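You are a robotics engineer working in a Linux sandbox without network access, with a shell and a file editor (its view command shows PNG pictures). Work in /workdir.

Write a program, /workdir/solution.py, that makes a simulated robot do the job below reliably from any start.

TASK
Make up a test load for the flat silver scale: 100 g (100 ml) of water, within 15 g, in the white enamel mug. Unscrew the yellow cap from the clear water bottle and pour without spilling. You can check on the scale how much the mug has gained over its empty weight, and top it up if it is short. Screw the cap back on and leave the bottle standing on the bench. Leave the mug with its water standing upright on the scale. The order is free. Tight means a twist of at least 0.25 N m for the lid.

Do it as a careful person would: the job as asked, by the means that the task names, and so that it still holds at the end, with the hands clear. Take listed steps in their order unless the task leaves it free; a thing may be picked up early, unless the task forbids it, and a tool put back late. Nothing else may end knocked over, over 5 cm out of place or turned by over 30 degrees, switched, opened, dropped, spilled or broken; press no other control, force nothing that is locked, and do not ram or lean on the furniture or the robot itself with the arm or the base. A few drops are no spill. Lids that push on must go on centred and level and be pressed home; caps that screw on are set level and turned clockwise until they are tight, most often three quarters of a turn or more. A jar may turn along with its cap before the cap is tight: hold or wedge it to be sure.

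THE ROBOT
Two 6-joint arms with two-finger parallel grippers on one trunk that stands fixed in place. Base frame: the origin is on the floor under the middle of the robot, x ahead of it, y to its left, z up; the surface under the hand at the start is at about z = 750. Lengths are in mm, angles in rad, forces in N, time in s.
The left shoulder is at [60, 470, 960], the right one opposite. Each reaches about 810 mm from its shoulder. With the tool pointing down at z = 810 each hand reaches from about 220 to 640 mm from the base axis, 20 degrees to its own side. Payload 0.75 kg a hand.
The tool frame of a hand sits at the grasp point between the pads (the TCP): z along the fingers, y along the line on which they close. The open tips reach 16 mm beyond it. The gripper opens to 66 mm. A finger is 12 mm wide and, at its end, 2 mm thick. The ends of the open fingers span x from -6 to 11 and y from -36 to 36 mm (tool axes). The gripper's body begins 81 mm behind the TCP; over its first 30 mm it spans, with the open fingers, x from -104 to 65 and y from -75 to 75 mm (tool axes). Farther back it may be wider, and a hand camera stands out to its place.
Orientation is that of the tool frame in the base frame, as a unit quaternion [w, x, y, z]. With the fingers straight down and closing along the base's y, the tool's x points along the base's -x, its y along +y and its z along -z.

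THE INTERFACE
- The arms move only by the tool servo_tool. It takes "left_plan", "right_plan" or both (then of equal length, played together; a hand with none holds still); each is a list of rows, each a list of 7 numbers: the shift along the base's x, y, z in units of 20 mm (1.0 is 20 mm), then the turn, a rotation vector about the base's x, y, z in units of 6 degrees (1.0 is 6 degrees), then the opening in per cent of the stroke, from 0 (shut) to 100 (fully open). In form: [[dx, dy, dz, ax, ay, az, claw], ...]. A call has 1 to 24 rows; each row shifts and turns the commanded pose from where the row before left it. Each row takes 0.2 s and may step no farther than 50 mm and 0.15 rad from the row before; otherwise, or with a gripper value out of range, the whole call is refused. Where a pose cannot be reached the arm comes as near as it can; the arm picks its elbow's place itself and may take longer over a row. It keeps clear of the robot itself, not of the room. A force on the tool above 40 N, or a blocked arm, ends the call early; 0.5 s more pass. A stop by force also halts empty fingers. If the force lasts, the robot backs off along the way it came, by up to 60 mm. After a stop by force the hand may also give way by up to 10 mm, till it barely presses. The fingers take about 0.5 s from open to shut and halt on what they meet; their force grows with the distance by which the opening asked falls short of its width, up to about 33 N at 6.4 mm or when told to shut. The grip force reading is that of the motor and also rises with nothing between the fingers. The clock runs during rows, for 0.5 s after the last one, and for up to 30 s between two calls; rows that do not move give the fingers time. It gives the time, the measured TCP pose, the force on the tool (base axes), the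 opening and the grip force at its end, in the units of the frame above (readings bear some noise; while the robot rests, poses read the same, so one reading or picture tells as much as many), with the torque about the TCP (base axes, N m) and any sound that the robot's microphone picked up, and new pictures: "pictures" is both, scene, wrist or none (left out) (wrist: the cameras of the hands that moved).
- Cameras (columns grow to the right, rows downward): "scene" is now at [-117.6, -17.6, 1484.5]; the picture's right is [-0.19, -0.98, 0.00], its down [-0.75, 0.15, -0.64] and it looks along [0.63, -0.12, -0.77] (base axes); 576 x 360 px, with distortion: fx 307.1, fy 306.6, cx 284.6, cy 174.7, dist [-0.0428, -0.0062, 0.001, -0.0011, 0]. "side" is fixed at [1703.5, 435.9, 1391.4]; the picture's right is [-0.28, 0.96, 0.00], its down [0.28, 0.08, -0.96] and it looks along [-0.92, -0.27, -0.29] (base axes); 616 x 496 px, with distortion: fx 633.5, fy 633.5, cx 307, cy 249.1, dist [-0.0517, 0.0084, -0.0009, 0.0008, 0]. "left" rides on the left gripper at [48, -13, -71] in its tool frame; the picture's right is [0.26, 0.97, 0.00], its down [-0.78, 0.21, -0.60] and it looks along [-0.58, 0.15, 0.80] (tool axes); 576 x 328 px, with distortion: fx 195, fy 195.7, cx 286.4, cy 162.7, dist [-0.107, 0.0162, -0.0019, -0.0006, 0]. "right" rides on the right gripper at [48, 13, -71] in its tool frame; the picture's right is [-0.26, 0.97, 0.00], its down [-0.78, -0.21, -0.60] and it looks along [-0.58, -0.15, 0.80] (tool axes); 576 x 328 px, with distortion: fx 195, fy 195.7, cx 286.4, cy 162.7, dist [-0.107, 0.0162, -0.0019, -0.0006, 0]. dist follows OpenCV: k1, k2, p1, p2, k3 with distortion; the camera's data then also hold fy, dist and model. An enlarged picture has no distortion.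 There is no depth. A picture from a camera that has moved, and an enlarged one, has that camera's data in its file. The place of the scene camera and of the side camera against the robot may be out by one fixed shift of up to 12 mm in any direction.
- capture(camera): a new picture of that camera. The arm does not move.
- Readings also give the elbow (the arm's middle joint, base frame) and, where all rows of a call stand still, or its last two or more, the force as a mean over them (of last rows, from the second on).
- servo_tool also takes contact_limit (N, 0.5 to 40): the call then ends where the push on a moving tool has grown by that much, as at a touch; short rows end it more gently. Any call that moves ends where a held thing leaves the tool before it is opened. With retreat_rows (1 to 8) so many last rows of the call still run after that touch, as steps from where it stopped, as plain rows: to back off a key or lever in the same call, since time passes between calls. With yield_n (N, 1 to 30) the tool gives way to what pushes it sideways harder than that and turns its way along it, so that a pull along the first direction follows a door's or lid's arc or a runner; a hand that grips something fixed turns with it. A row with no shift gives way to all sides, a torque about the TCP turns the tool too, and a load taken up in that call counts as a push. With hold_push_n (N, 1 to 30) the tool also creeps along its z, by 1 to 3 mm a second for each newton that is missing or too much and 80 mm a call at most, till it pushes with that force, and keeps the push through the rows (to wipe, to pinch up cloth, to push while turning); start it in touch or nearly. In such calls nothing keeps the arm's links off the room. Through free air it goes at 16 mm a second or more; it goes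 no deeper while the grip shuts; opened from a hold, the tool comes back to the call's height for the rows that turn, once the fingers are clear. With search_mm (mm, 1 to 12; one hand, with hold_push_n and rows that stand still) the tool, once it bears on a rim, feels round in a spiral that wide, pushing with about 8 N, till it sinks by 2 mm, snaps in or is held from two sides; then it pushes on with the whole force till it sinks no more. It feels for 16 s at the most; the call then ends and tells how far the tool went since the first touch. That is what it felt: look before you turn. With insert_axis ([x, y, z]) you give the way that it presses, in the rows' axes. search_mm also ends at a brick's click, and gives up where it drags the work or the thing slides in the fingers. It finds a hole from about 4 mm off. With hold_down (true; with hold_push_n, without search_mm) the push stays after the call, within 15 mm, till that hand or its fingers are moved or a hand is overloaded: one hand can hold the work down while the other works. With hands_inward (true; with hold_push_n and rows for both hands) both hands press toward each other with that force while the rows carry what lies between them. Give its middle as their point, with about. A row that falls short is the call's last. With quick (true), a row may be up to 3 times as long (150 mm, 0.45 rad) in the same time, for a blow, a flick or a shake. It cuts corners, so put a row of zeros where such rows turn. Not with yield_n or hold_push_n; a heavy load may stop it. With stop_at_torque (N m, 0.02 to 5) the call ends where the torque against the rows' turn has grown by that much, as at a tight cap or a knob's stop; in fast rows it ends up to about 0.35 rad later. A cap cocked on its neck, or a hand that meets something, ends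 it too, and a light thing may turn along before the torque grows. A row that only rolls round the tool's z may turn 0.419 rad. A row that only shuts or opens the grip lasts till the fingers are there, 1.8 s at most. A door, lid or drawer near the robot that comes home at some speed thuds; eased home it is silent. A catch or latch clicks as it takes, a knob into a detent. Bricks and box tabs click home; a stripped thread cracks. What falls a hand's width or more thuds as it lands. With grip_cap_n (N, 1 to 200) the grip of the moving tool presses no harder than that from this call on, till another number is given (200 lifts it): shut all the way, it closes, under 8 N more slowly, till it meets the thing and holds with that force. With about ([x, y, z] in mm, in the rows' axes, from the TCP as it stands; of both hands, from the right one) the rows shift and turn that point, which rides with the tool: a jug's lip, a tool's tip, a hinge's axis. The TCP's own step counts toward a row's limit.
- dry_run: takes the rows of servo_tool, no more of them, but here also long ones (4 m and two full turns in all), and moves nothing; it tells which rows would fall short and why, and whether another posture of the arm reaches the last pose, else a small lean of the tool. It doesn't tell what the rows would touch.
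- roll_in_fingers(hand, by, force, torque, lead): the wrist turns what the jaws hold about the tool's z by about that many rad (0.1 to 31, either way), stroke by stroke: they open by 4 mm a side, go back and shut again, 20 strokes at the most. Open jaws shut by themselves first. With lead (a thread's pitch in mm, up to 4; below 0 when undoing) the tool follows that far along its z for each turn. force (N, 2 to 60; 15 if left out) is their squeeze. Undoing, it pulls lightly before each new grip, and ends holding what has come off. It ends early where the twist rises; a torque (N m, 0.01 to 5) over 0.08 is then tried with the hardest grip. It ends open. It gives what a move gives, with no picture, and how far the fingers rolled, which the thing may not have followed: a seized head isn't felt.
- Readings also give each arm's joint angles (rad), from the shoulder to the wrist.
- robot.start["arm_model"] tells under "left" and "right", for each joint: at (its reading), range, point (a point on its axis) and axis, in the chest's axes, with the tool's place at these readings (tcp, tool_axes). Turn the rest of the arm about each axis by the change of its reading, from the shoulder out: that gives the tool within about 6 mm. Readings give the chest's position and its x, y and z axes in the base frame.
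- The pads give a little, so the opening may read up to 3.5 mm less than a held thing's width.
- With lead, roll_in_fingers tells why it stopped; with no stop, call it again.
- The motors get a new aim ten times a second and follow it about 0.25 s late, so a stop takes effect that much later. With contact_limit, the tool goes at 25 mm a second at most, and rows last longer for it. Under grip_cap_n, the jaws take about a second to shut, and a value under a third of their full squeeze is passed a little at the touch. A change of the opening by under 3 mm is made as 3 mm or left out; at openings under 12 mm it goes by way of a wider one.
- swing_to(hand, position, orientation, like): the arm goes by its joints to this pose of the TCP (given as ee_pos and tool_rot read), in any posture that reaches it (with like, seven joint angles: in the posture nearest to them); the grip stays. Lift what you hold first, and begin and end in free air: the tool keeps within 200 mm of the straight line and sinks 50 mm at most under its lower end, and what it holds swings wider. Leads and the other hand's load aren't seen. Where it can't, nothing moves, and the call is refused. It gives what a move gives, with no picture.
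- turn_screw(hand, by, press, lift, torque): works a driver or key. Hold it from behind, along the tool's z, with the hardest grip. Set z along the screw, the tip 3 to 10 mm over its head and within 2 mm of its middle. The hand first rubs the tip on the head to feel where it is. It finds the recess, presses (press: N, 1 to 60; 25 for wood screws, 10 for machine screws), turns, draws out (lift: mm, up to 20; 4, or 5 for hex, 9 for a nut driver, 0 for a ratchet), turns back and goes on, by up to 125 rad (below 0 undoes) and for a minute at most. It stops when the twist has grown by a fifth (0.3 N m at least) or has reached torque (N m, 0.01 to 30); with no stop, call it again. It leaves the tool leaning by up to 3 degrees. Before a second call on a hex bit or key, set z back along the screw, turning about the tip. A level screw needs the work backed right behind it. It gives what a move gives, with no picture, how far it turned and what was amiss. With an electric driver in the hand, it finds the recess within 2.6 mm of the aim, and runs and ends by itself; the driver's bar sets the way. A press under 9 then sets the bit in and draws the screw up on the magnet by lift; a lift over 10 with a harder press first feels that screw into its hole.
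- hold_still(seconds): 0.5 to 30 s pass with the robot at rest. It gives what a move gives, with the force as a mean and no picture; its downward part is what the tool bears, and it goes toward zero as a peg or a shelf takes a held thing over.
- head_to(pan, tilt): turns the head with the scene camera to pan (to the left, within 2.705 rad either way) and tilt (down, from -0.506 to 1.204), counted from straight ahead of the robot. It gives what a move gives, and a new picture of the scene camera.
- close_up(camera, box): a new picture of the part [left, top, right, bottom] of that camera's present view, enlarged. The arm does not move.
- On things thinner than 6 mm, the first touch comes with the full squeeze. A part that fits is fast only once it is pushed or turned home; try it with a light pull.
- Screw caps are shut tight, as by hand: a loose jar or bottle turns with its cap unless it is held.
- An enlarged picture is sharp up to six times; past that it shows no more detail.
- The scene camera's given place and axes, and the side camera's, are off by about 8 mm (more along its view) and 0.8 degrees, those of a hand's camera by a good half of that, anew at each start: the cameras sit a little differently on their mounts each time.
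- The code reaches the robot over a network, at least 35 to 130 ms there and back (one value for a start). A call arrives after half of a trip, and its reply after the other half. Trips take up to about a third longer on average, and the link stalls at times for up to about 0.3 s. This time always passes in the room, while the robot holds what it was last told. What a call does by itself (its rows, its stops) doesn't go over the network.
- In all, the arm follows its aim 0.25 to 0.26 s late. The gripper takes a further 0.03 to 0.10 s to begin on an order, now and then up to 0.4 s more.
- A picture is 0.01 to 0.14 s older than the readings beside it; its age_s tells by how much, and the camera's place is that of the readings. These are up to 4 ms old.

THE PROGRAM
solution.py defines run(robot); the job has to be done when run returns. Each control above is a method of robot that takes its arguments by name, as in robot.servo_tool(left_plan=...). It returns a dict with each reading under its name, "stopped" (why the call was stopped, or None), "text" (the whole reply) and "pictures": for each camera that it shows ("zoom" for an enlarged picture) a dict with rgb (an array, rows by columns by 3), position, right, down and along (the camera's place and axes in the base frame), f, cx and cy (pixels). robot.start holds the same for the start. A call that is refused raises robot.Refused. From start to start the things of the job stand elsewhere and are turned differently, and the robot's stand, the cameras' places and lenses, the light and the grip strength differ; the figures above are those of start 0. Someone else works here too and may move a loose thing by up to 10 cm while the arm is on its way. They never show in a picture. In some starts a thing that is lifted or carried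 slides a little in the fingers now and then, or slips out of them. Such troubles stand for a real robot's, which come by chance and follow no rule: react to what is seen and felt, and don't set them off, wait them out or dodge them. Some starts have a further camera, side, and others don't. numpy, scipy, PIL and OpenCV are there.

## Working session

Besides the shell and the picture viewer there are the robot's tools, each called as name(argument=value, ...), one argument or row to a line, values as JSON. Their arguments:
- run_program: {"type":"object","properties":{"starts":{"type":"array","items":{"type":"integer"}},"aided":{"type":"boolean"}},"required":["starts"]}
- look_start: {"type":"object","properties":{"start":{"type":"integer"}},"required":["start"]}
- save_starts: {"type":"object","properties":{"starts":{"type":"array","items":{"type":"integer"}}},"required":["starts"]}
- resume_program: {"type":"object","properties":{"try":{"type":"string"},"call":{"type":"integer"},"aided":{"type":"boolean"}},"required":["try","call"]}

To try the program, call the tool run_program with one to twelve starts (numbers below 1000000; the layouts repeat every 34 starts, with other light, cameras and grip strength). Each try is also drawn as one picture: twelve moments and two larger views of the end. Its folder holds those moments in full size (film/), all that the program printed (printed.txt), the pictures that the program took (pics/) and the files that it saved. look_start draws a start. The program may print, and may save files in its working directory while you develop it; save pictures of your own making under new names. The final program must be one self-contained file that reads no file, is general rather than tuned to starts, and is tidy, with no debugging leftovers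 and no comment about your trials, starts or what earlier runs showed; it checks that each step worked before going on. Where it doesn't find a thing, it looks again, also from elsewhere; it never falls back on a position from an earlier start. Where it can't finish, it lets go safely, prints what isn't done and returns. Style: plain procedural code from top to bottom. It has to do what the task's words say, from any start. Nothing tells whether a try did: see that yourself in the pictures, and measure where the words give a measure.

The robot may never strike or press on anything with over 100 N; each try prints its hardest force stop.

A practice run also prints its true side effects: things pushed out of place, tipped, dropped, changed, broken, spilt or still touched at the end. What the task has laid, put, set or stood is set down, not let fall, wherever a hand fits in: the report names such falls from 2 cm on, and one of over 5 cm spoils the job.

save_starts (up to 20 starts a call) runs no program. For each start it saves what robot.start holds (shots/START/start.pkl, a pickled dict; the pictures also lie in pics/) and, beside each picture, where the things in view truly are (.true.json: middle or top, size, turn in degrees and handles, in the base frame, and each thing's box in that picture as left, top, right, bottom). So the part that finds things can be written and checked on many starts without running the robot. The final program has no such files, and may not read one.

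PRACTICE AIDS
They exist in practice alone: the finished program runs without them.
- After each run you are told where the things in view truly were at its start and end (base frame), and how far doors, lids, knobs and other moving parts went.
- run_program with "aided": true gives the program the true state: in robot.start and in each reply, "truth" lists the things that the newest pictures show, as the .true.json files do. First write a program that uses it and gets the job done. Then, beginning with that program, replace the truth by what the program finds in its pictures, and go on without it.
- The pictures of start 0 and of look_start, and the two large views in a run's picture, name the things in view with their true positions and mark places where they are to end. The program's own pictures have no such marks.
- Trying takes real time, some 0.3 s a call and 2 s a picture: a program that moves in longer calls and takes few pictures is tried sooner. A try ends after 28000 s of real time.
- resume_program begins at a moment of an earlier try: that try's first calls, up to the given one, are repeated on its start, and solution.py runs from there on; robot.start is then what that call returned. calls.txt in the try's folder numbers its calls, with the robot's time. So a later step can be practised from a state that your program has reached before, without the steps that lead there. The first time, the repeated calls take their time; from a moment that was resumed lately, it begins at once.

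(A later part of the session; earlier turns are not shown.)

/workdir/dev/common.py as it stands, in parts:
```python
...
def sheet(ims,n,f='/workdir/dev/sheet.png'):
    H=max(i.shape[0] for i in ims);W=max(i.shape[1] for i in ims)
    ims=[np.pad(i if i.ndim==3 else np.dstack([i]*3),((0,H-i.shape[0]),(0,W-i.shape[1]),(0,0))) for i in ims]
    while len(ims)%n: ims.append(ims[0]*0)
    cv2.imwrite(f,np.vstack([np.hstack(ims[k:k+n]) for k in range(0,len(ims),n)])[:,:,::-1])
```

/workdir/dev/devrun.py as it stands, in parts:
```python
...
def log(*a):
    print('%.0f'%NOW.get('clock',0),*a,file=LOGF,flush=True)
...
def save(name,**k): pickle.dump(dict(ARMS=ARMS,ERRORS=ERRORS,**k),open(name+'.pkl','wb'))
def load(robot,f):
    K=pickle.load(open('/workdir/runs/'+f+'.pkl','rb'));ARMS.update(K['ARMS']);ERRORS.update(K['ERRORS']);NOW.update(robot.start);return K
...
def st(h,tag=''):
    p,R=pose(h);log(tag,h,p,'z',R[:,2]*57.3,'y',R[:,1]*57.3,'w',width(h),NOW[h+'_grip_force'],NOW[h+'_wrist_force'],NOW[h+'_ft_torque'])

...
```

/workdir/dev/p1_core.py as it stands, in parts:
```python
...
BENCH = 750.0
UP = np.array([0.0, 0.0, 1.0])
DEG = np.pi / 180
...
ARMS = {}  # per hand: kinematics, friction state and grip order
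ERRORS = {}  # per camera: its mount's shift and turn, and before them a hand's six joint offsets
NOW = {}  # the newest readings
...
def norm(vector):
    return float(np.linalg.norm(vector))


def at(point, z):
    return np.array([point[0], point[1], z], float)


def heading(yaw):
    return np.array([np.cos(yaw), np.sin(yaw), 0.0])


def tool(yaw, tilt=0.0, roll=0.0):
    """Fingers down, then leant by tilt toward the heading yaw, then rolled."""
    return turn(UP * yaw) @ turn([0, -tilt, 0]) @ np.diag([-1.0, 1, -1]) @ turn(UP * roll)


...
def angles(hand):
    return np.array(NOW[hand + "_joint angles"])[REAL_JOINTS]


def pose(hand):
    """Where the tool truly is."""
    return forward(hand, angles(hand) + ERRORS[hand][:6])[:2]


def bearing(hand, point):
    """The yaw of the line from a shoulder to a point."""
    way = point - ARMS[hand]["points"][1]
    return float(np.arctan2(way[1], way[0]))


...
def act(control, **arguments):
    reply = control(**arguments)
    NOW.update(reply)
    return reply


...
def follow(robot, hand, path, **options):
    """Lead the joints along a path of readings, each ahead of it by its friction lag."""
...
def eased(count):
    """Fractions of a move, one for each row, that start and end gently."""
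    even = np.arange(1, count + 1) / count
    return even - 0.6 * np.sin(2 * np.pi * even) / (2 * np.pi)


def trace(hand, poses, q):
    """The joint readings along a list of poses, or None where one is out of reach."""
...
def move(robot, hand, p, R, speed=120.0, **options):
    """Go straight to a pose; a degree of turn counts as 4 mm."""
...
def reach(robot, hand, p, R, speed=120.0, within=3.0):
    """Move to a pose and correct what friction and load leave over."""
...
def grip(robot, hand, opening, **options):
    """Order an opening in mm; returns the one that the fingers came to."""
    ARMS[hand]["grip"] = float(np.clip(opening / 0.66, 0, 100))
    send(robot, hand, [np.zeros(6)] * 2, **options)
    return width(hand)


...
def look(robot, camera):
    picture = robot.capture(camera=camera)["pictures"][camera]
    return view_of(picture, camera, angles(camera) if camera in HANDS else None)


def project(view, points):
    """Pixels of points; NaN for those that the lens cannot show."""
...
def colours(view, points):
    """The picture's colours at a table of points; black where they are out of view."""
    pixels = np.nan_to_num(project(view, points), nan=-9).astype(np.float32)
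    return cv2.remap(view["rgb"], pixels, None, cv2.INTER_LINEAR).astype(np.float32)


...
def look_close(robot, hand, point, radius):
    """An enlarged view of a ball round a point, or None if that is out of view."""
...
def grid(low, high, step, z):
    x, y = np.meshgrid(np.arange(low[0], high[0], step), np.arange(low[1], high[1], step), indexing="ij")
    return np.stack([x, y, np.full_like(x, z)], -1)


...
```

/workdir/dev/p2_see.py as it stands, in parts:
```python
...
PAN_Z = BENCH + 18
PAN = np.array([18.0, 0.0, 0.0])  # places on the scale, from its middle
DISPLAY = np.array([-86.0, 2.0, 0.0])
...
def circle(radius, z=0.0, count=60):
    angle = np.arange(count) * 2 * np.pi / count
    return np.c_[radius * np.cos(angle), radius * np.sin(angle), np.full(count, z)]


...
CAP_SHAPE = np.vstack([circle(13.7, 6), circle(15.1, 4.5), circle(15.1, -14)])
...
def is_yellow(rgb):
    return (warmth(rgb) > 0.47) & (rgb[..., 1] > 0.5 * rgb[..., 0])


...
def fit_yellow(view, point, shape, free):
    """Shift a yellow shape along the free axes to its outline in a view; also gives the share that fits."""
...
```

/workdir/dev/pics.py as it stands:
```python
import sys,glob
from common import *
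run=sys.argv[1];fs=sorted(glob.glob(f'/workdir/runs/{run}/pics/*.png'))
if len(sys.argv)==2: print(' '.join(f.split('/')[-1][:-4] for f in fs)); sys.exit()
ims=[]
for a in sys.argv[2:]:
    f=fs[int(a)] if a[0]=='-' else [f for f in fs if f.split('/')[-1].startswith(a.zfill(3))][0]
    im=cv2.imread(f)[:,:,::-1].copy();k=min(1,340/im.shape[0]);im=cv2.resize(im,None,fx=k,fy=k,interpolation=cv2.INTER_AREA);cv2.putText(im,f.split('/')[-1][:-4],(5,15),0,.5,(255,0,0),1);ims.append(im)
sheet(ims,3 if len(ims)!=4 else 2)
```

```bash
cd /workdir/dev; tail -3 ../runs/012_start0/calls.txt; cat > exp7.py <<'EOF'
def TT(robot,cam='scene',names=('water bottle','lid')):
    T={t['name']:t for t in robot.capture(camera=cam).get('truth',[])}
    log('  truth',*[(n[-3:],{k:v for k,v in T[n].items() if k not in('name','size','foot_top_z','handles','box')}) for n in names if n in T])
def run(robot):
    K=load(robot,'012_start0/s3');cap=K['cap'];scale=K['scale']
    mouth=np.array([-115.4,-2.6,4])
    disp=scale+DISPLAY;sp=disp+[-40,-190,200]
    mug=at(scale+PAN,PAN_Z+80);yaw=bearing('left',mug)
    for _ in range(3): yaw=bearing('left',mug+heading(yaw+90*DEG)*120)
    d=heading(yaw-90*DEG)
    def ppose(t):
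        R=tool(yaw,90*DEG,t*DEG);lip=mouth+np.array([0,-11,0])
        return mug-d*np.interp(t,[0,45,90],[90,18,15])+UP*np.interp(t,[0,45,60,90],[250,100,65,35])-R@lip,R
    reach(robot,'left',*ppose(0),speed=100,within=8);st('left','over');log(angles('left')/DEG);TT(robot)
    reach(robot,'right',sp,tool(78*DEG,40*DEG),within=15);look(robot,'right');look_close(robot,'right',disp,45)
    follow(robot,'left',trace('left',[ppose(t) for t in 45*eased(20)],angles('left')));st('left','45');log(ppose(45)[0]);reach(robot,'left',*ppose(45),within=5);st('left','45');TT(robot);look(robot,'left');look(robot,'right')
    save('s4',cap=cap,scale=scale,mouth=mouth)
    for t in range(48,76,3):
        s=move(robot,'left',*ppose(t),speed=60);look_close(robot,'right',disp,45);log(t,s,angles('left')[5]/DEG,pose('left')[0]-ppose(t)[0],[l for l in NOW['text'].split('\n') if 'sound' in l])
    TT(robot,'side');look(robot,'left');look(robot,'right');log([t for t in robot.capture(camera='side')['truth'] if t['name'] in ('water bottle','enamel mug')])
    save('s5',cap=cap,scale=scale,mouth=mouth)
EOF
cat p1_core.py p2_see.py devrun.py exp7.py > ../solution.py
```

```text
158 214.0 s servo_tool
159 215.2 s servo_tool
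160 215.3 s capture
```

resume_program(
  try="012_start0",
  call=160,
  aided=true,
)

```text
start 0: the program ran to its end; ended at 242 s after 36 calls; force stops 4, the hardest at 40 N; side effects: bottle tipped; bottle is still touched; bottle/cap is still touched; picture: runs/013_start0/film.png
truly, at the start (base frame, mm): water bottle middle [396.0, -175.0, 856.0], turned -65.0 degrees; enamel mug middle [335.0, -19.0, 790.0], turned 63.0 degrees; fruit scale pan top [401.0, 250.0, 768.0], turned -90.0 degrees; lid middle [396.0, -175.0, 960.0], turned -65.0 degrees; fruit scale tare button middle [297.0, 195.0, 769.0], slid to -0.0 (shut 0.0, open 2.0); fruit scale middle [383.0, 250.0, 759.0], turned -90.0 degrees
truly, at the end (base frame, mm): water bottle middle [429.0, 368.0, 881.0], turned -21.0 degrees; enamel mug middle [399.0, 260.0, 808.0], turned 96.0 degrees; fruit scale pan top [401.0, 250.0, 768.0], turned -90.0 degrees; lid middle [254.0, 62.0, 958.0], turned 137.0 degrees; fruit scale middle [383.0, 250.0, 759.0], turned -90.0 degrees; fruit scale tare button middle [297.0, 195.0, 769.0], slid to -0.0 (shut 0.0, open 2.0)
truly, parts that move: fruit scale tare button slides from 0 (shut) to 2 (open) mm: -0 at the start, -0 to -0 on the way, -0 at the end
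```

```bash
cd /workdir; cat runs/013_start0/log.txt | cut -c1-420; cd dev; python3 pics.py 013_start0
```

```text
222 over left [422.6 356.9 981.7] z [ 55.4 -14.7  -0. ] y [14.7 55.4  0. ] w 57.0 32.1 [-4.9, 3.9, 7.0] [0.13, 0.41, -0.12]
222 [ 21.6   1.  156.8   4.1 -69.8  -4.7]
222   truth ('tle', {'centre': [423.0, 351.0, 987.0], 'yaw': -19.0, 'tilt': 3}) ('lid', {'centre': [295.0, -253.0, 1050.0], 'yaw': 97.0, 'tilt': 0})
230 45 left [424.  360.3 877.5] z [ 55.  -16.2  -0.8] y [12.  38.9 40.3] w 57.4 32.7 [-2.0, 2.3, 9.1] [0.12, 0.53, -0.09]
230 [424.6 360.5 876. ]
231 45 left [423.8 359.3 875.5] z [ 55.2 -15.2  -0.1] y [10.7 38.9 40.7] w 57.4 33.1 [-3.1, 2.4, 9.7] [0.04, 0.46, -0.09]
231   truth ('tle', {'centre': [423.0, 348.0, 879.0], 'yaw': -22.0, 'tilt': 45}) ('lid', {'centre': [253.0, 61.0, 958.0], 'yaw': 137.0, 'tilt': 41})
232 48 None -50.019215514920866 [-1.  -0.6 -0.6] []
233 51 None -53.285074947166564 [-0.2 -0.3 -0.7] []
234 54 None -56.379047040873004 [-0.3  0.2 -1.2] []
235 57 None -59.87408959117102 [-0.2  0.7 -1.5] []
236 60 None -62.796174346338226 [-0.   1.4 -0.1] []
237 63 None -65.7755548810185 [-0.4  0.1 -2.7] []
238 66 None -68.81223119521188 [ 0.5  0.8 -0.5] []
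239 69 None -71.79161172989214 [ 1.1  0.3 -0.4] []
240 72 None -75.28665428019018 [0.  0.5 0.1] []
241 75 None -77.57848546071347 [ 0.4 -0.5  0. ] []
241   truth ('tle', {'centre': [429.0, 368.0, 881.0], 'yaw': -21.0, 'tilt': 74}) ('lid', {'centre': [254.0, 62.0, 958.0], 'yaw': 137.0, 'tilt': 41})
241 [{'name': 'water bottle', 'centre': [429.0, 368.0, 881.0], 'size': [64.0, 64.0, 213.0], 'yaw': -21.0, 'tilt': 74, 'foot_top_z': [820.0, 941.0]}, {'name': 'enamel mug', 'centre': [399.0, 260.0, 808.0], 'size': [118.0, 86.0, 80.0], 'yaw': 96.0, 'tilt': 0, 'foot_top_z': [768.0, 848.0], 'handles': [[393.0, 317.0, 819.0]]}]
189_scene 193_scene 195_right 196_zoom 199_scene 200_left 201_right 203_zoom 205_zoom 207_zoom 209_zoom 211_zoom 213_zoom 215_zoom 217_zoom 219_zoom 221_zoom 222_side 223_left 224_right 225_side
```

```bash
cd /workdir/dev; python3 pics.py 013_start0 195 200 201 223 224 222 211 217 221
```

```text
(no output)
```

View /workdir/dev/sheet.png

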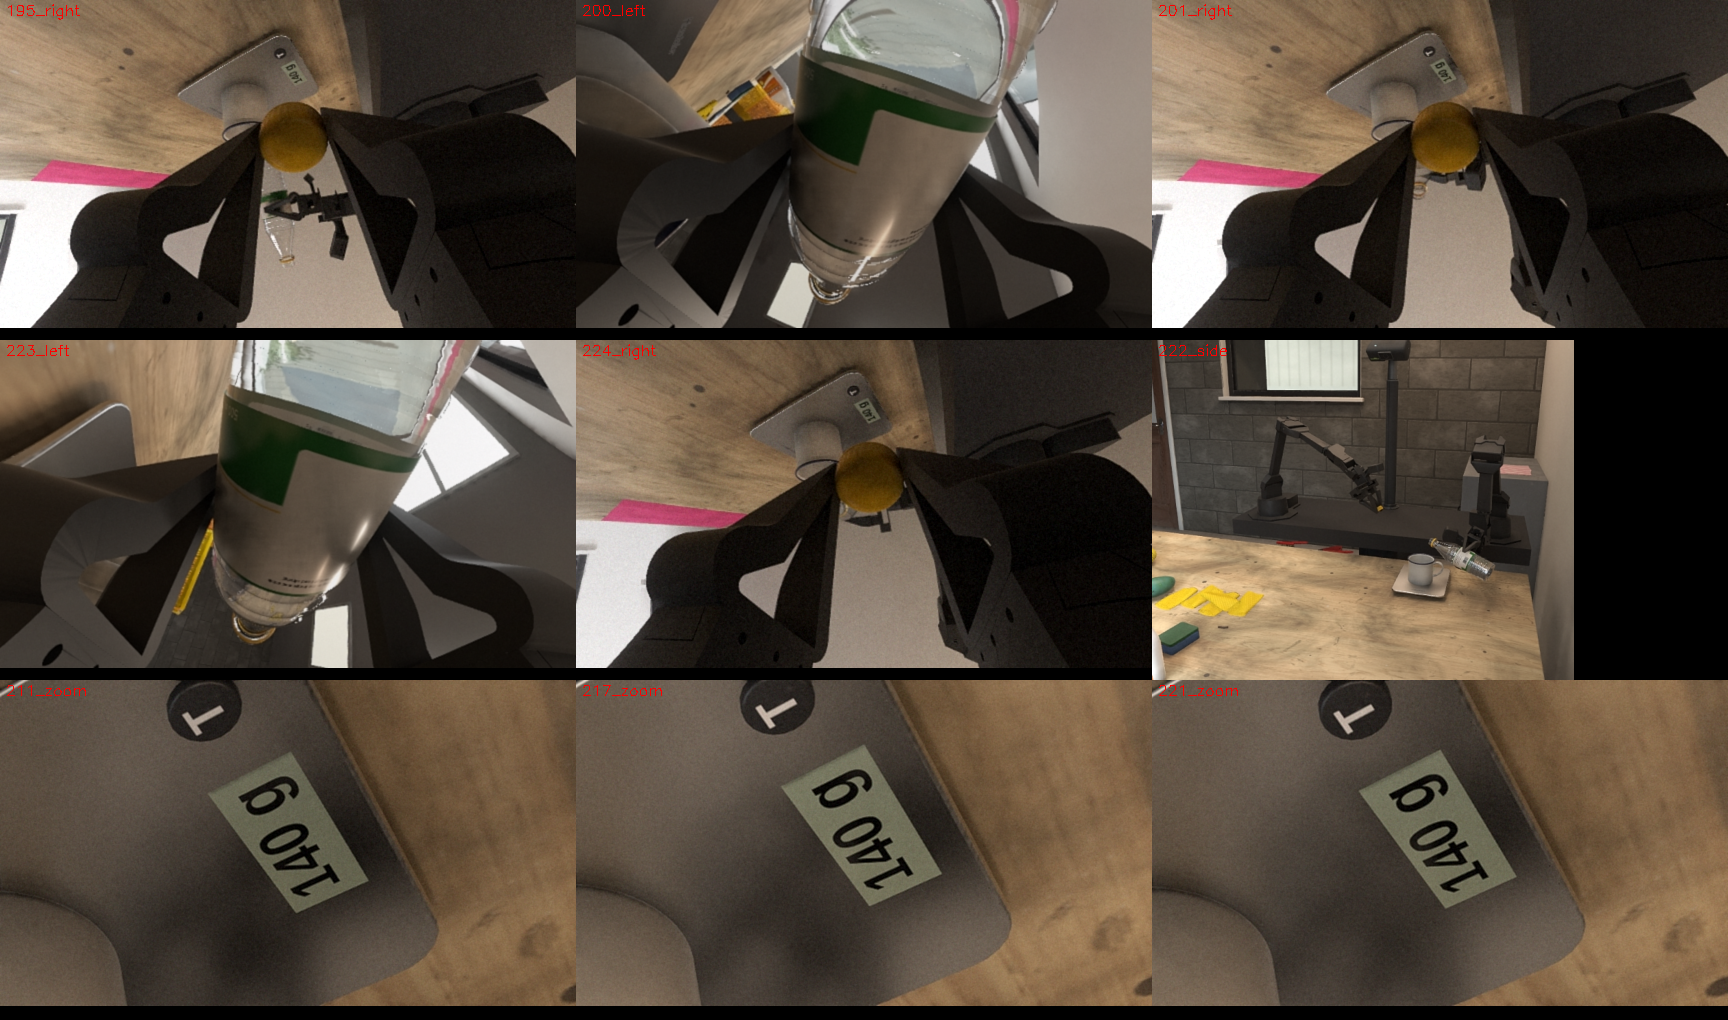

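```bash
cd /workdir/dev; tail -1 ../runs/013_start0/calls.txt; cat > exp8.py <<'EOF'
def TT(robot,cam='scene',names=('water bottle','lid')):
    T={t['name']:t for t in robot.capture(camera=cam).get('truth',[])}
    log('  truth',*[(n[-3:],{k:v for k,v in T[n].items() if k not in('name','size','foot_top_z','handles','box')}) for n in names if n in T])
def run(robot):
    K=load(robot,'013_start0/s5');cap=K['cap'];scale=K['scale'];mouth=K['mouth']
    disp=scale+DISPLAY
    mug=at(scale+PAN,PAN_Z+80);yaw=bearing('left',mug)
    for _ in range(3): yaw=bearing('left',mug+heading(yaw+90*DEG)*120)
    d=heading(yaw-90*DEG)
    def ppose(t):
        R=tool(yaw,90*DEG,t*DEG);lip=mouth+np.array([0,-11,0])
        return mug-d*np.interp(t,[0,45,90],[90,18,15])+UP*np.interp(t,[0,45,60,90],[250,100,65,35])-R@lip,R
    V=[]
    def shot(t):
        v=look_close(robot,'right',disp,45);V.append((t,NOW['clock'],v))
    for t in range(77,92,2):
        s=move(robot,'left',*ppose(t),speed=60);log(t,s,angles('left')[5]/DEG,pose('left')[0]-ppose(t)[0],NOW['text'][-200:] if t==85 else '');shot(t)
        for k in range(3): act(robot.hold_still,seconds=0.5+0.5*k);shot(t)
        if t in(83,87): robot.close_up(camera='side',box=[380,260,520,370])
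    move(robot,'left',*ppose(65),speed=200);shot(65);act(robot.hold_still,seconds=1);shot(65)
    pickle.dump((V,disp),open('V.pkl','wb'))
EOF
cat p1_core.py p2_see.py devrun.py exp8.py > ../solution.py
```

```text
196 241.8 s capture
```

resume_program(
  try="013_start0",
  call=196,
  aided=false,
)

```text
start 0: the program ran to its end; ended at 294 s after 70 calls; force stops 0; side effects: bottle tipped; bottle is still touched; bottle/cap is still touched; picture: runs/014_start0/film.png
truly, at the start (base frame, mm): water bottle middle [396.0, -175.0, 856.0], turned -65.0 degrees; enamel mug middle [335.0, -19.0, 790.0], turned 63.0 degrees; fruit scale pan top [401.0, 250.0, 768.0], turned -90.0 degrees; lid middle [396.0, -175.0, 960.0], turned -65.0 degrees; fruit scale tare button middle [297.0, 195.0, 769.0], slid to -0.0 (shut 0.0, open 2.0); fruit scale middle [383.0, 250.0, 759.0], turned -90.0 degrees
truly, at the end (base frame, mm): water bottle middle [424.0, 369.0, 873.0], turned -24.0 degrees; enamel mug middle [399.0, 260.0, 808.0], turned 96.0 degrees; fruit scale pan top [401.0, 250.0, 768.0], turned -90.0 degrees; lid middle [254.0, 62.0, 955.0], turned 136.0 degrees; fruit scale middle [383.0, 250.0, 759.0], turned -90.0 degrees; fruit scale tare button middle [297.0, 195.0, 769.0], slid to -0.0 (shut 0.0, open 2.0)
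truly, parts that move: fruit scale tare button slides from 0 (shut) to 2 (open) mm: -0 at the start, -0 to -0 on the way, -0 at the end
```

```bash
cd /workdir; cat runs/014_start0/log.txt | cut -c1-320; cd dev; cat > t12.py <<'EOF'
import sys
from common import *
exec(open('p1_core.py').read())
V,disp=pickle.load(open(f'/workdir/runs/{sys.argv[1]}/V.pkl','rb'))
ims=[]
for t,c,v in V:
    g=grid(disp[:2]-[22,42],disp[:2]+[22,42],0.4,768)[::-1,::-1]
    im=np.ascontiguousarray(colours(v,g).astype(np.uint8));cv2.putText(im,'%g %.1f'%(t,c),(2,12),0,.45,(255,0,0),1);ims.append(im)
sheet(ims,8)
EOF
python3 t12.py 014_start0
```

```text
243 77 None -79.92761242074984 [ 0.4 -0.1 -0.1] 
249 79 None -81.87566892419464 [-0.3 -0.8 -1.6] 
255 81 None -83.70913386861328 [-0.2 -0.  -1.9] 
261 83 None -85.77178193108425 [ 0.1 -0.6 -2.1] 
267 85 None -88.00631733209445 [1.6 0.2 0.6] the tool's z of: [1.396, -4.538]
chest position: [0.1, -0.0, 959.9]
chest axes: [[1.0, 0.0, 0.0], [0.0, 1.0, 0.0], [0.0, 0.0, 1.0]]
head pan, tilt: [-0.194, 0.878]
stops so far: 4, the hardest at 40 N
273 87 None -90.01166961505233 [ 0.4  0.9 -0.2] 
280 89 None -91.3867683233663 [-0.3 -0.7 -0.4] 
286 91 None -93.90778262194192 [ 0.6  0.7 -0.5] 
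```

View /workdir/dev/sheet.png

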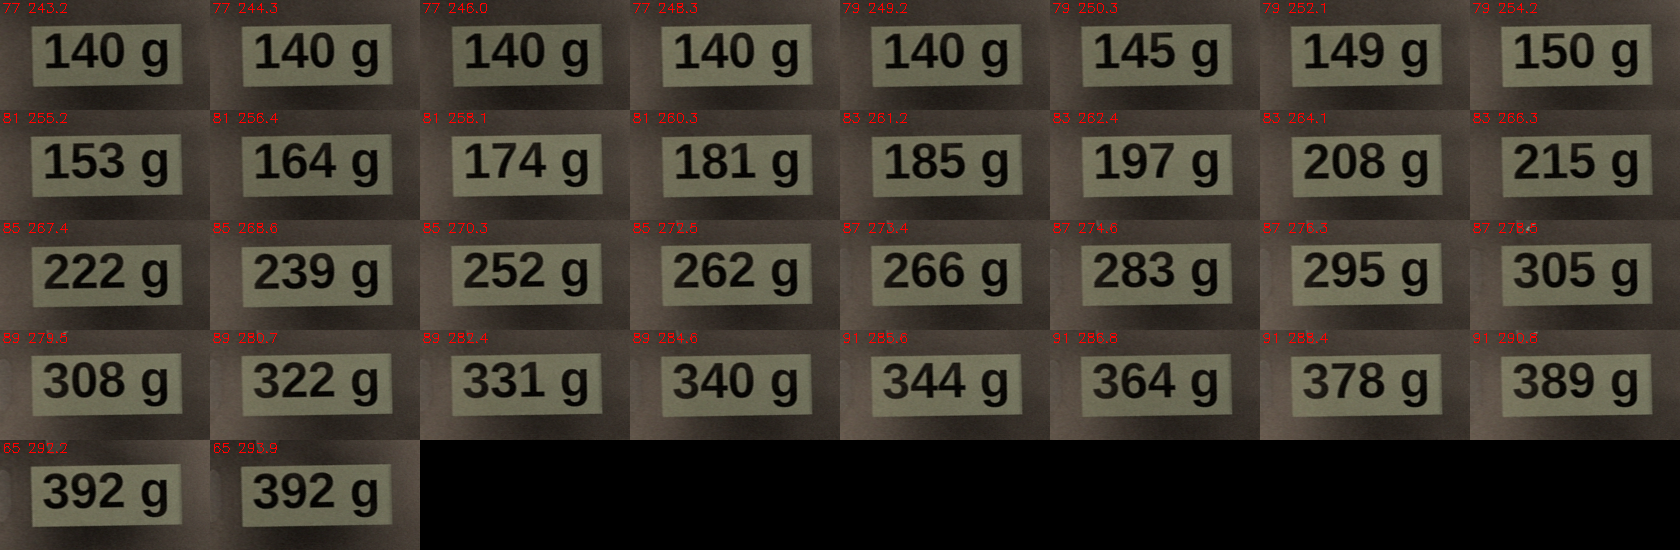

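```bash
cd /workdir/dev; tail -1 ../runs/014_start0/calls.txt; cat >> devrun.py <<'EOF'
def TT(robot,cam='scene',names=('water bottle','lid')):
    T={t['name']:t for t in robot.capture(camera=cam).get('truth',[])}
    log('  truth',*[(n[-3:],T[n]['centre'],T[n]['yaw'],T[n]['tilt']) for n in names if n in T])
EOF
cat > exp9.py <<'EOF'
def run(robot):
    K=load(robot,'013_start0/s5');cap=K['cap'];scale=K['scale'];mouth=K['mouth']
    mug=at(scale+PAN,PAN_Z+80);yaw=bearing('left',mug)
    for _ in range(3): yaw=bearing('left',mug+heading(yaw+90*DEG)*120)
    d=heading(yaw-90*DEG)
    def ppose(t):
        R=tool(yaw,90*DEG,t*DEG);lip=mouth+np.array([0,-11,0])
        return mug-d*np.interp(t,[0,45,90],[90,18,15])+UP*np.interp(t,[0,45,60,90],[250,100,65,35])-R@lip,R
    follow(robot,'left',trace('left',[ppose(t) for t in 65-65*eased(20)],angles('left')))
    reach(robot,'right',np.array([300,-330,1040.]),tool(.6),within=20)
    H=np.array([300,-100,BENCH+98+40.]);bl=bearing('left',H);b=bearing('right',H)
    reach(robot,'left',H+UP*90,tool(bl,90*DEG),within=10);st('left','overH')
    reach(robot,'left',H,tool(bl,90*DEG),within=2,speed=60);st('left','H');TT(robot)
    pl,Rl=pose('left');ring=pl+Rl@mouth-UP*12
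    V=[]
    for roll in (0,-80,-162):
        R=tool(b,0,roll*DEG)
        if roll==0: reach(robot,'right',ring+UP*60-heading(b)*60,R,within=5)
        reach(robot,'right',ring+UP*45-R[:,0]*35,R,within=2);st('right',roll)
        V.append((look_close(robot,'right',ring,30),look_close(robot,'right',pose('right')[0]+R[:,2]*4,26),pose('right')))
    TT(robot)
    save('s6',cap=cap,scale=scale,mouth=mouth,V=V,ring=ring,L=look_close(robot,'left',ring,35),pl=pl,Rl=Rl)
EOF
cat p1_core.py p2_see.py devrun.py exp9.py > ../solution.py
```

```text
266 294.0 s close_up
```

resume_program(
  try="014_start0",
  call=266,
  aided=true,
)

```text
start 0: the program ran to its end; ended at 330 s after 26 calls; force stops 0; side effects: bottle is still touched; bottle/cap is still touched; picture: runs/015_start0/film.png
truly, at the start (base frame, mm): water bottle middle [396.0, -175.0, 856.0], turned -65.0 degrees; enamel mug middle [335.0, -19.0, 790.0], turned 63.0 degrees; fruit scale pan top [401.0, 250.0, 768.0], turned -90.0 degrees; lid middle [396.0, -175.0, 960.0], turned -65.0 degrees; fruit scale tare button middle [297.0, 195.0, 769.0], slid to -0.0 (shut 0.0, open 2.0); fruit scale middle [383.0, 250.0, 759.0], turned -90.0 degrees
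truly, at the end (base frame, mm): water bottle middle [291.0, -96.0, 901.0], turned -77.0 degrees; enamel mug middle [399.0, 260.0, 808.0], turned 96.0 degrees; fruit scale pan top [401.0, 250.0, 768.0], turned -90.0 degrees; lid middle [270.0, -130.0, 1029.0], turned -91.0 degrees; fruit scale middle [383.0, 250.0, 759.0], turned -90.0 degrees; foam sleeve middle [690.0, -234.0, 758.0], its own corners [[626.0, -210.0, 759.0], [630.0, -268.0, 760.0], [754.0, -259.0, 757.0], [750.0, -201.0, 760.0]], 100% lying open
truly, parts that move: fruit scale tare button slides from 0 (shut) to 2 (open) mm: -0 at the start, -0 to -0 on the way, -0 at the end
```

```bash
cd /workdir; cat runs/015_start0/log.txt | cut -c1-320; cd dev; cat > t13.py <<'EOF'
from common import *
exec(open('p1_core.py').read());exec(open('p2_see.py').read())
K=pickle.load(open('/workdir/runs/015_start0/s6.pkl','rb'));ARMS.update(K['ARMS']);ERRORS.update(K['ERRORS'])
ims=[]
for a,b,(p,R) in K['V']:
    for v in (a,b):
        im=v['rgb'].copy();ims.append(im);print(im.shape,v['focal'])
    c,s=fit_yellow(b,p+R[:,2]*4,CAP_SHAPE[:120].tolist()+circle(15.1,-7).tolist(),np.eye(3));print(R.T@(c-p),s)
ims.append(K['L']['rgb']);ims.append(is_yellow(K['V'][0][0]['rgb'].astype(float)).astype(np.uint8)*255)
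print(K['ring'])
sheet(ims,4)
EOF
python3 t13.py
```

```text
307 overH left [301.2 -99.4 968.5] z [ 22.1 -52.9  -0.3] y [52.9 22.1  0.1] w 55.5 26.5 [-5.9, 13.9, 3.6] [-0.44, -0.1, 0.04]
312 H left [301.4 -99.4 887.2] z [ 22.7 -52.6   0.1] y [52.6 22.7 -0.2] w 55.5 27.1 [2.4, -4.1, -12.6] [0.1, 0.01, -0.06]
312   truth ('tle', [291.0, -94.0, 893.0], -77.0, 7) ('lid', [294.0, -332.0, 1051.0], 86.0, 3)
318 0 right [ 321.7  -74.3 1035.7] z [  0.1   0.  -57.3] y [-48.1  31.1  -0.1] w 30.0 32.8 [13.4, 17.2, 4.7] [0.38, -0.16, 0.05]
324 -80 right [ 274.8  -79.8 1036. ] z [ -0.5  -0.1 -57.3] y [-38.9 -42.1   0.4] w 30.0 33.2 [12.8, 20.7, 8.0] [-0.35, 0.3, -0.01]
330 -162 right [ 272.8 -126.4 1035.2] z [ -0.3  -0.2 -57.3] y [ 36.  -44.6  -0.1] w 30.0 33.3 [9.6, 11.9, 3.7] [-0.2, 0.27, 0.04]
330   truth ('tle', [291.0, -96.0, 901.0], -77.0, 8) ('lid', [270.0, -130.0, 1029.0], -91.0, 1)
(326, 576, 3) [556.4 556.4]
(326, 576, 3) [547.8 547.8]
[5.2 1.3 0.6] 0.7083333333333334
(326, 576, 3) [550.6 550.6]
(326, 576, 3) [547.8 547.8]
[ 18.1  -2.3 -22.6] 0.4791666666666667
(326, 576, 3) [555.4 555.4]
(326, 576, 3) [547.8 547.8]
[2.9 1.  3.6] 0.8333333333333334
[ 301.  -103.7  990.7]
```

View /workdir/dev/sheet.png

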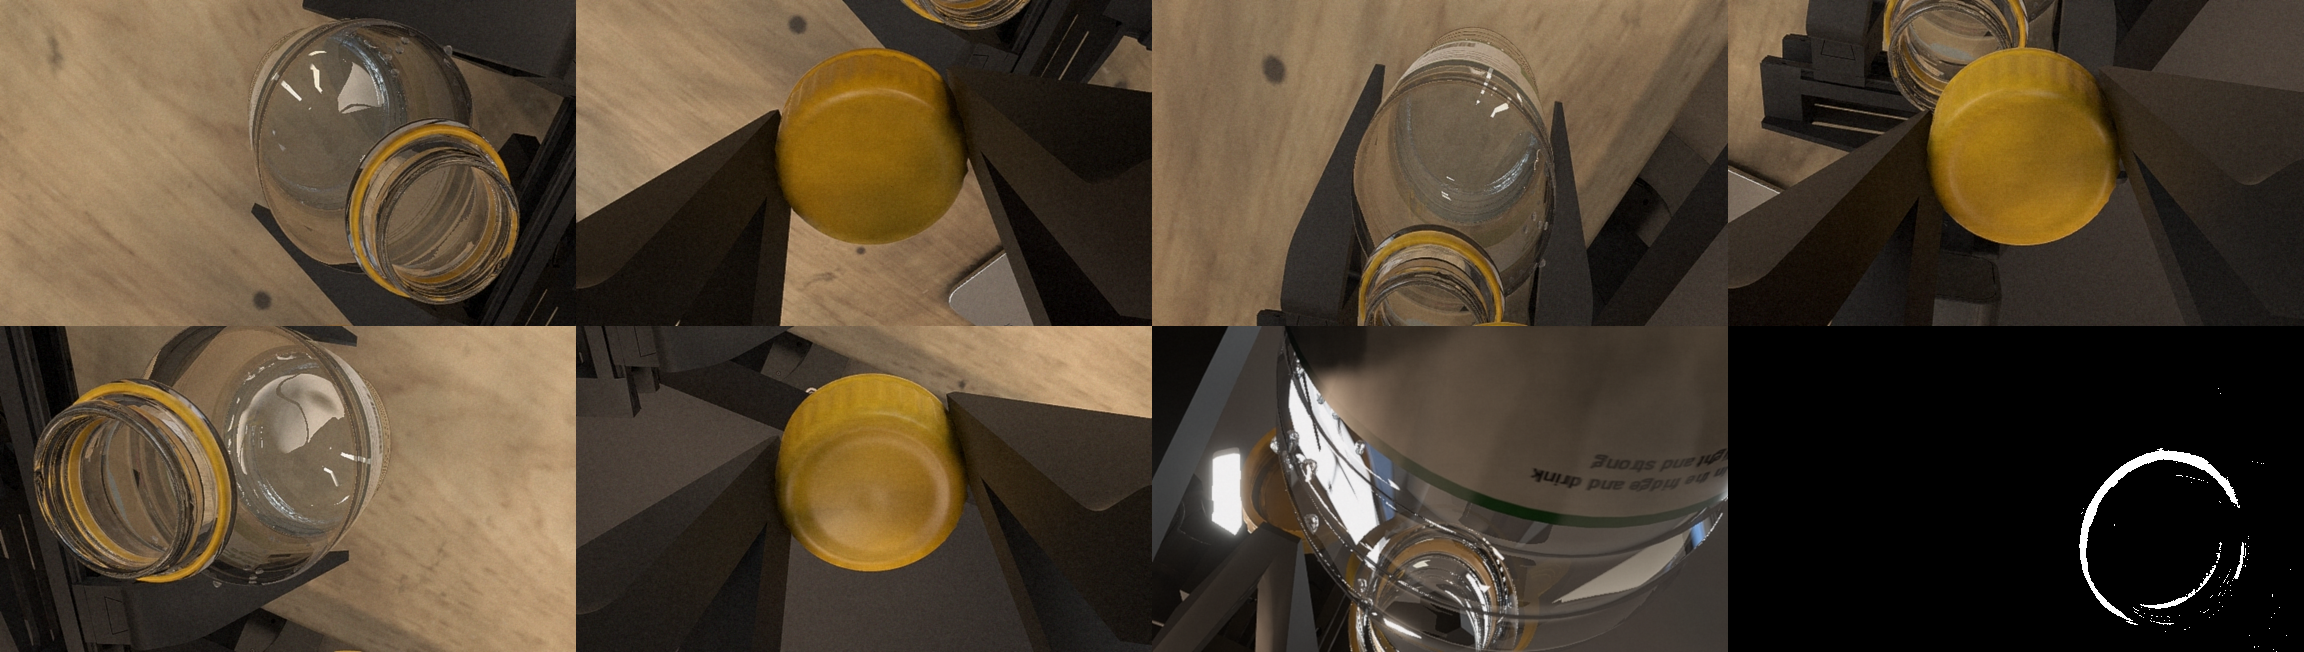

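```bash
cd /workdir/dev; tail -1 ../runs/015_start0/calls.txt; cat > exp10.py <<'EOF'
def set_down(robot,hand,p,R):
    reach(robot,hand,p+UP*15,R,speed=60,within=5)
    stalls=0
    for _ in range(10):
        before=pose(hand)[0][2]
        move(robot,hand,at(p,before-5),R,speed=25);st(hand,'down')
        after=pose(hand)[0][2]
        stalls=stalls+1 if before-after<2 else 0
        if stalls>=(2 if after<p[2]+5 else 4): return
def run(robot):
    K=load(robot,'015_start0/s6');cap=K['cap'];scale=K['scale'];mouth=K['mouth']
    H=np.array([340,-80,BENCH+98.]);bl=bearing('left',H);b=bearing('right',H);Rl=tool(bl,90*DEG)
    look(robot,'left')
    R=tool(b,0,-162*DEG)
    reach(robot,'right',pose('right')[0]+UP*15,R,within=5)
    reach(robot,'left',H+UP*35,Rl,within=5,speed=60)
    set_down(robot,'left',H,Rl);TT(robot);look(robot,'left')
    grip(robot,'left',66);st('left','open');TT(robot);look(robot,'left')
    ring=at(H-heading(bl)*8,BENCH+198)
    V=[]
    for roll in (-162,):
        R=tool(b,0,roll*DEG)
        reach(robot,'right',ring+UP*50-R[:,0]*38,R,within=2);st('right',roll)
        V.append((look_close(robot,'right',ring,40),look_close(robot,'right',pose('right')[0]+R[:,2]*4,26),pose('right')))
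    R=tool(b,0,-70*DEG)
    reach(robot,'right',ring+UP*50-R[:,0]*38,R,within=2)
    V.append((look_close(robot,'right',ring,40),look_close(robot,'right',pose('right')[0]+R[:,2]*4,26),pose('right')))
    R=tool(b,0,10*DEG)
    reach(robot,'right',ring+UP*50-R[:,0]*38,R,within=2)
    V.append((look_close(robot,'right',ring,40),look_close(robot,'right',pose('right')[0]+R[:,2]*4,26),pose('right')))
    TT(robot)
    save('s7',cap=cap,scale=scale,mouth=mouth,V=V,ring=ring,H=H)
EOF
cat p1_core.py p2_see.py devrun.py exp10.py > ../solution.py
```

```text
292 330.0 s close_up
```

resume_program(
  try="015_start0",
  call=292,
  aided=true,
)

```text
start 0: the program ran to its end; ended at 358 s after 32 calls; force stops 0; side effects: bottle/cap is still touched; picture: runs/016_start0/film.png
truly, at the start (base frame, mm): water bottle middle [396.0, -175.0, 856.0], turned -65.0 degrees; enamel mug middle [335.0, -19.0, 790.0], turned 63.0 degrees; fruit scale pan top [401.0, 250.0, 768.0], turned -90.0 degrees; lid middle [396.0, -175.0, 960.0], turned -65.0 degrees; fruit scale tare button middle [297.0, 195.0, 769.0], slid to -0.0 (shut 0.0, open 2.0); fruit scale middle [383.0, 250.0, 759.0], turned -90.0 degrees
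truly, at the end (base frame, mm): water bottle middle [335.0, -90.0, 856.0], turned -74.0 degrees; enamel mug middle [399.0, 260.0, 808.0], turned 96.0 degrees; fruit scale pan top [401.0, 250.0, 768.0], turned -90.0 degrees; lid middle [361.0, -53.0, 990.0], turned 95.0 degrees; fruit scale tare button middle [297.0, 195.0, 769.0], slid to -0.0 (shut 0.0, open 2.0); fruit scale middle [383.0, 250.0, 759.0], turned -90.0 degrees; foam sleeve middle [690.0, -234.0, 758.0], its own corners [[626.0, -210.0, 759.0], [630.0, -268.0, 760.0], [754.0, -259.0, 757.0], [750.0, -201.0, 760.0]], 100% lying open; foam sleeve middle [710.0, -310.0, 770.0], its own corners [[660.0, -356.0, 773.0], [713.0, -378.0, 775.0], [761.0, -264.0, 766.0], [708.0, -241.0, 771.0]], 100% lying open
truly, parts that move: fruit scale tare button slides from 0 (shut) to 2 (open) mm: -0 at the start, -0 to -0 on the way, -0 at the end
```

```bash
cd /workdir; cat runs/016_start0/log.txt | cut -c1-320; cd dev; python3 pics.py 016_start0; python3 - <<'EOF'
from common import *
import glob
fs=[glob.glob('/workdir/runs/011_start0/pics/160_left.png')[0],glob.glob('/workdir/runs/013_start0/pics/223_left.png')[0]]+sorted(glob.glob('/workdir/runs/016_start0/pics/*_left.png'))+sorted(glob.glob('/workdir/runs/016_start0/pics/*_zoom.png'))[::2]
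sheet([cv2.imread(f)[:,:,::-1] for f in fs],3)
EOF
```

```text
335 down left [341.8 -79.2 854.9] z [ 26.4 -50.9  -0.1] y [50.9 26.4 -0.4] w 55.5 27.1 [-4.4, 10.8, 8.4] [0.41, 0.16, 0.0]
336 down left [341.2 -80.1 853.6] z [ 26.2 -51.    0.6] y [51.  26.2 -0.1] w 55.5 27.2 [-4.6, 10.8, 11.4] [0.66, 0.38, 0.09]
337 down left [340.8 -80.4 853.3] z [ 26.  -51.    0.7] y [51.  26.1  0.4] w 55.5 27.8 [-4.9, 11.8, 11.4] [0.38, 0.11, -0.1]
338 down left [340.2 -81.2 853.6] z [ 25.7 -51.2   0.7] y [51.2 25.7  0.5] w 55.5 27.3 [-5.6, 12.0, 11.3] [-0.07, -0.11, 0.06]
339 down left [341.3 -80.7 853.6] z [ 26.  -51.1   0.7] y [51.1 26.  -0.1] w 55.5 27.2 [-1.2, 5.4, 11.5] [-0.06, -0.25, -0.11]
339   truth ('tle', [330.0, -77.0, 858.0], -74.0, 7) ('lid', [269.0, -130.0, 1044.0], -93.0, 1)
340 open left [338.4 -80.  843.1] z [ 26.  -51.1  -0.7] y [51.1 26.  -0.3] w 65.9 0.0 [1.8, -1.5, 3.4] [-0.36, -0.19, -0.09]
340   truth ('tle', [335.0, -90.0, 856.0], -74.0, 0) ('lid', [269.0, -130.0, 1044.0], -93.0, 1)
342 -162 right [306.4 -94.5 997.4] z [ -0.    0.1 -57.3] y [ 34.2 -46.   -0.1] w 30.0 33.2 [-10.6, -14.8, -5.4] [-0.09, -0.01, -0.06]
358   truth ('tle', [335.0, -90.0, 856.0], -74.0, 0) ('lid', [361.0, -53.0, 990.0], 95.0, 1)
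333_zoom 334_left 343_scene 344_left 346_scene 347_left 350_zoom 351_zoom 356_zoom 357_zoom 363_zoom 364_zoom 365_scene
```

View /workdir/dev/sheet.png

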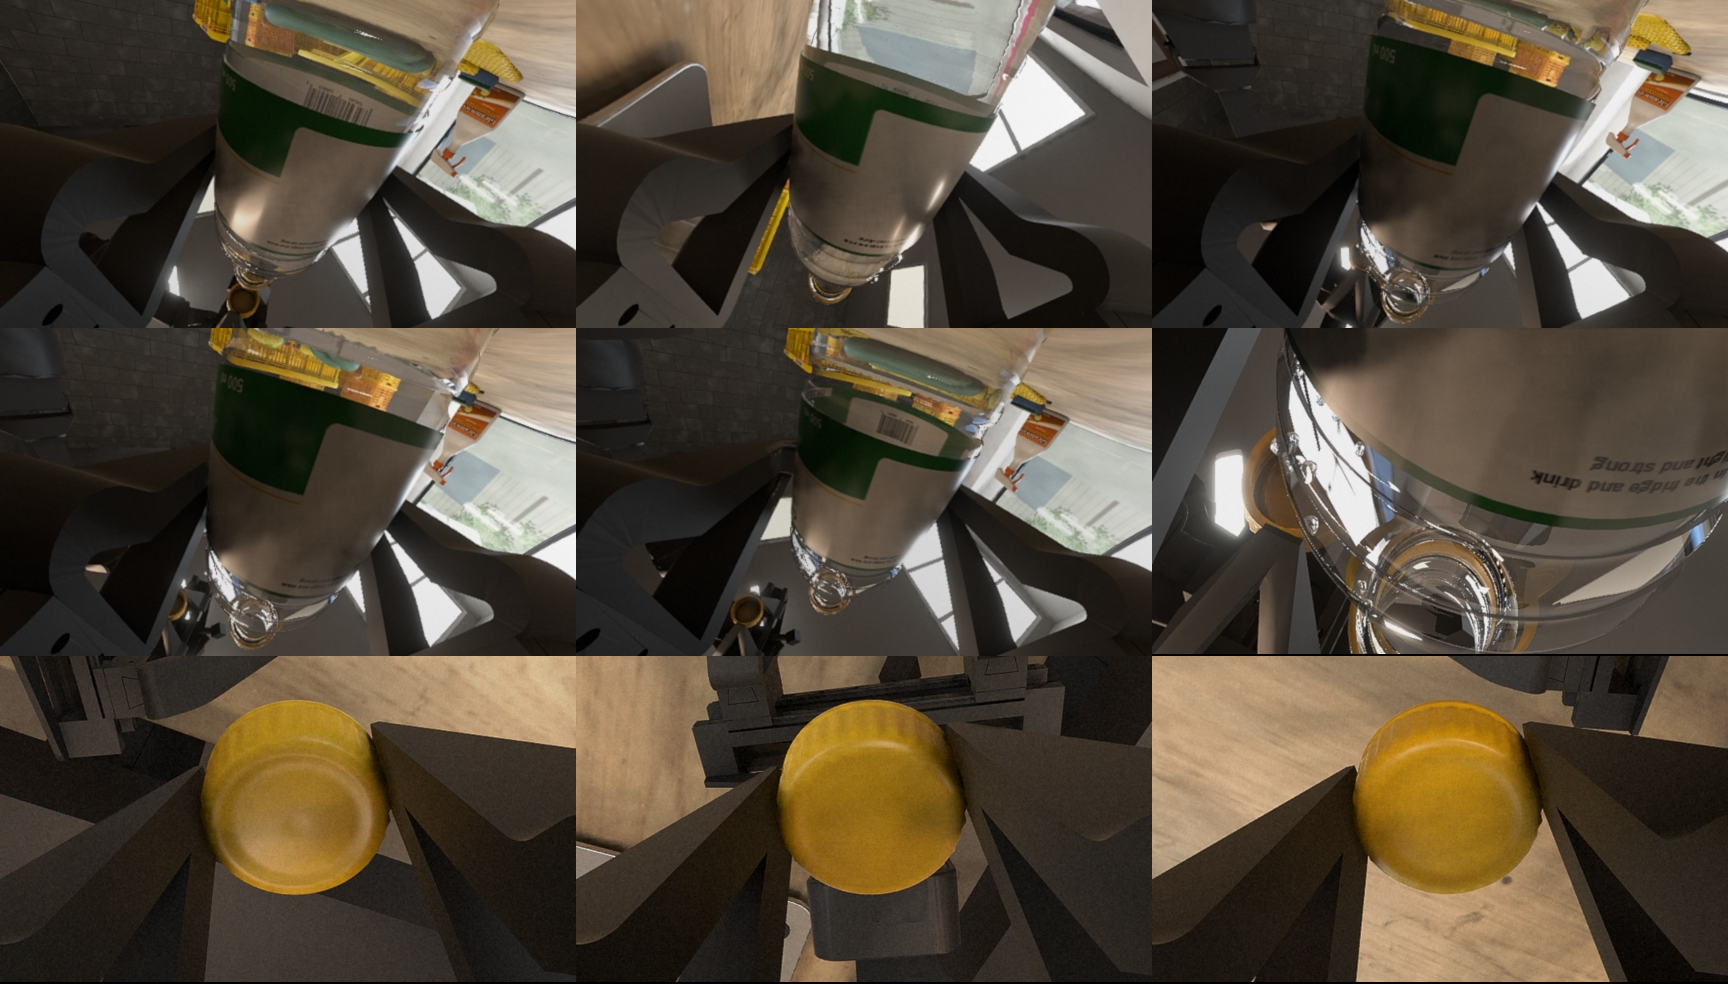

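```bash
cd /workdir/dev; cat > t14.py <<'EOF'
from common import *
exec(open('p1_core.py').read());exec(open('p2_see.py').read())
K=pickle.load(open('/workdir/runs/016_start0/s7.pkl','rb'));ARMS.update(K['ARMS']);ERRORS.update(K['ERRORS'])
np.set_printoptions(precision=2)
ims=[]
ways=circle(1,count=72)
def edge(view,c):
    radii=np.arange(8,21,0.1)
    y=is_yellow(colours(view,c+ways[:,None]*radii[:,None])).astype(np.uint8)
    y=cv2.morphologyEx(y,cv2.MORPH_OPEN,np.ones((1,8)))
    ok=y.any(1)&(y[:,-1]==0);r=radii[len(radii)-1-y[:,::-1].argmax(1)]
    face=(ways@(view['place']-c))>-0.15*norm((view['place']-c)[:2])
    return (c+ways*r[:,None])[ok&face]
for z in (944,946,948,950,952):
  print('z',z)
  for a,b,(p,R) in K['V']:
    c=np.array([340,-85.5,z])
    for _ in range(3):
        S=edge(a,c);f=least_squares(lambda x:np.linalg.norm(S[:,:2]-x[:2],axis=1)-x[2],[c[0],c[1],15],loss='cauchy',f_scale=.3);c=at(f.x,z)
    print('   ',f.x,len(S),np.median(abs(f.fun)))
    if z==948:
        im=a['rgb'].copy()
        for u in project(a,S): cv2.circle(im,(int(u[0]),int(u[1])),1,(255,0,0),-1)
        ims.append(im)
for a,b,(p,R) in K['V']:
    for free in (np.eye(3),R.T[:2]):
        c,s=fit_yellow(b,p+R[:,2]*4,np.vstack([CAP_SHAPE[:120],circle(15.1,-7)]),free);print(R.T@(c-p),s)
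sheet(ims,3)
EOF
python3 t14.py
```

```text
z 944
    [337.95 -85.28  16.54] 38 0.051329552981872695
    [337.95 -83.99  16.54] 23 0.11556028078716096
    [338.77 -83.81  16.55] 40 0.06228293076688729
z 946
    [338.12 -85.12  16.28] 40 0.0740470667403148
    [337.92 -84.    16.3 ] 22 0.11067325386554039
    [338.57 -83.62  16.31] 40 0.08983722804758187
z 948
    [338.33 -84.97  16.02] 39 0.07234004204861577
    [337.82 -84.02  16.04] 23 0.11501231774088438
    [338.33 -83.4   16.03] 40 0.0633934620662231
z 950
    [338.49 -84.79  15.75] 39 0.052921014120393295
    [337.84 -84.05  15.86] 22 0.09889717275655041
    [338.12 -83.2   15.78] 40 0.06917309771672375
z 952
    [338.66 -84.66  15.51] 38 0.0883853136783248
    [337.8  -84.09  15.61] 21 0.10585170660001886
    [337.9  -83.    15.52] 40 0.08334640822151496
[2.58 0.53 5.63] 0.9166666666666666
[3.58 1.03 4.  ] 1.0
[1.69 0.23 6.47] 0.875
[3.57 0.36 4.  ] 0.7291666666666666
[1.28 1.17 6.39] 0.8125
[3.18 1.52 4.  ] 0.7291666666666666
```

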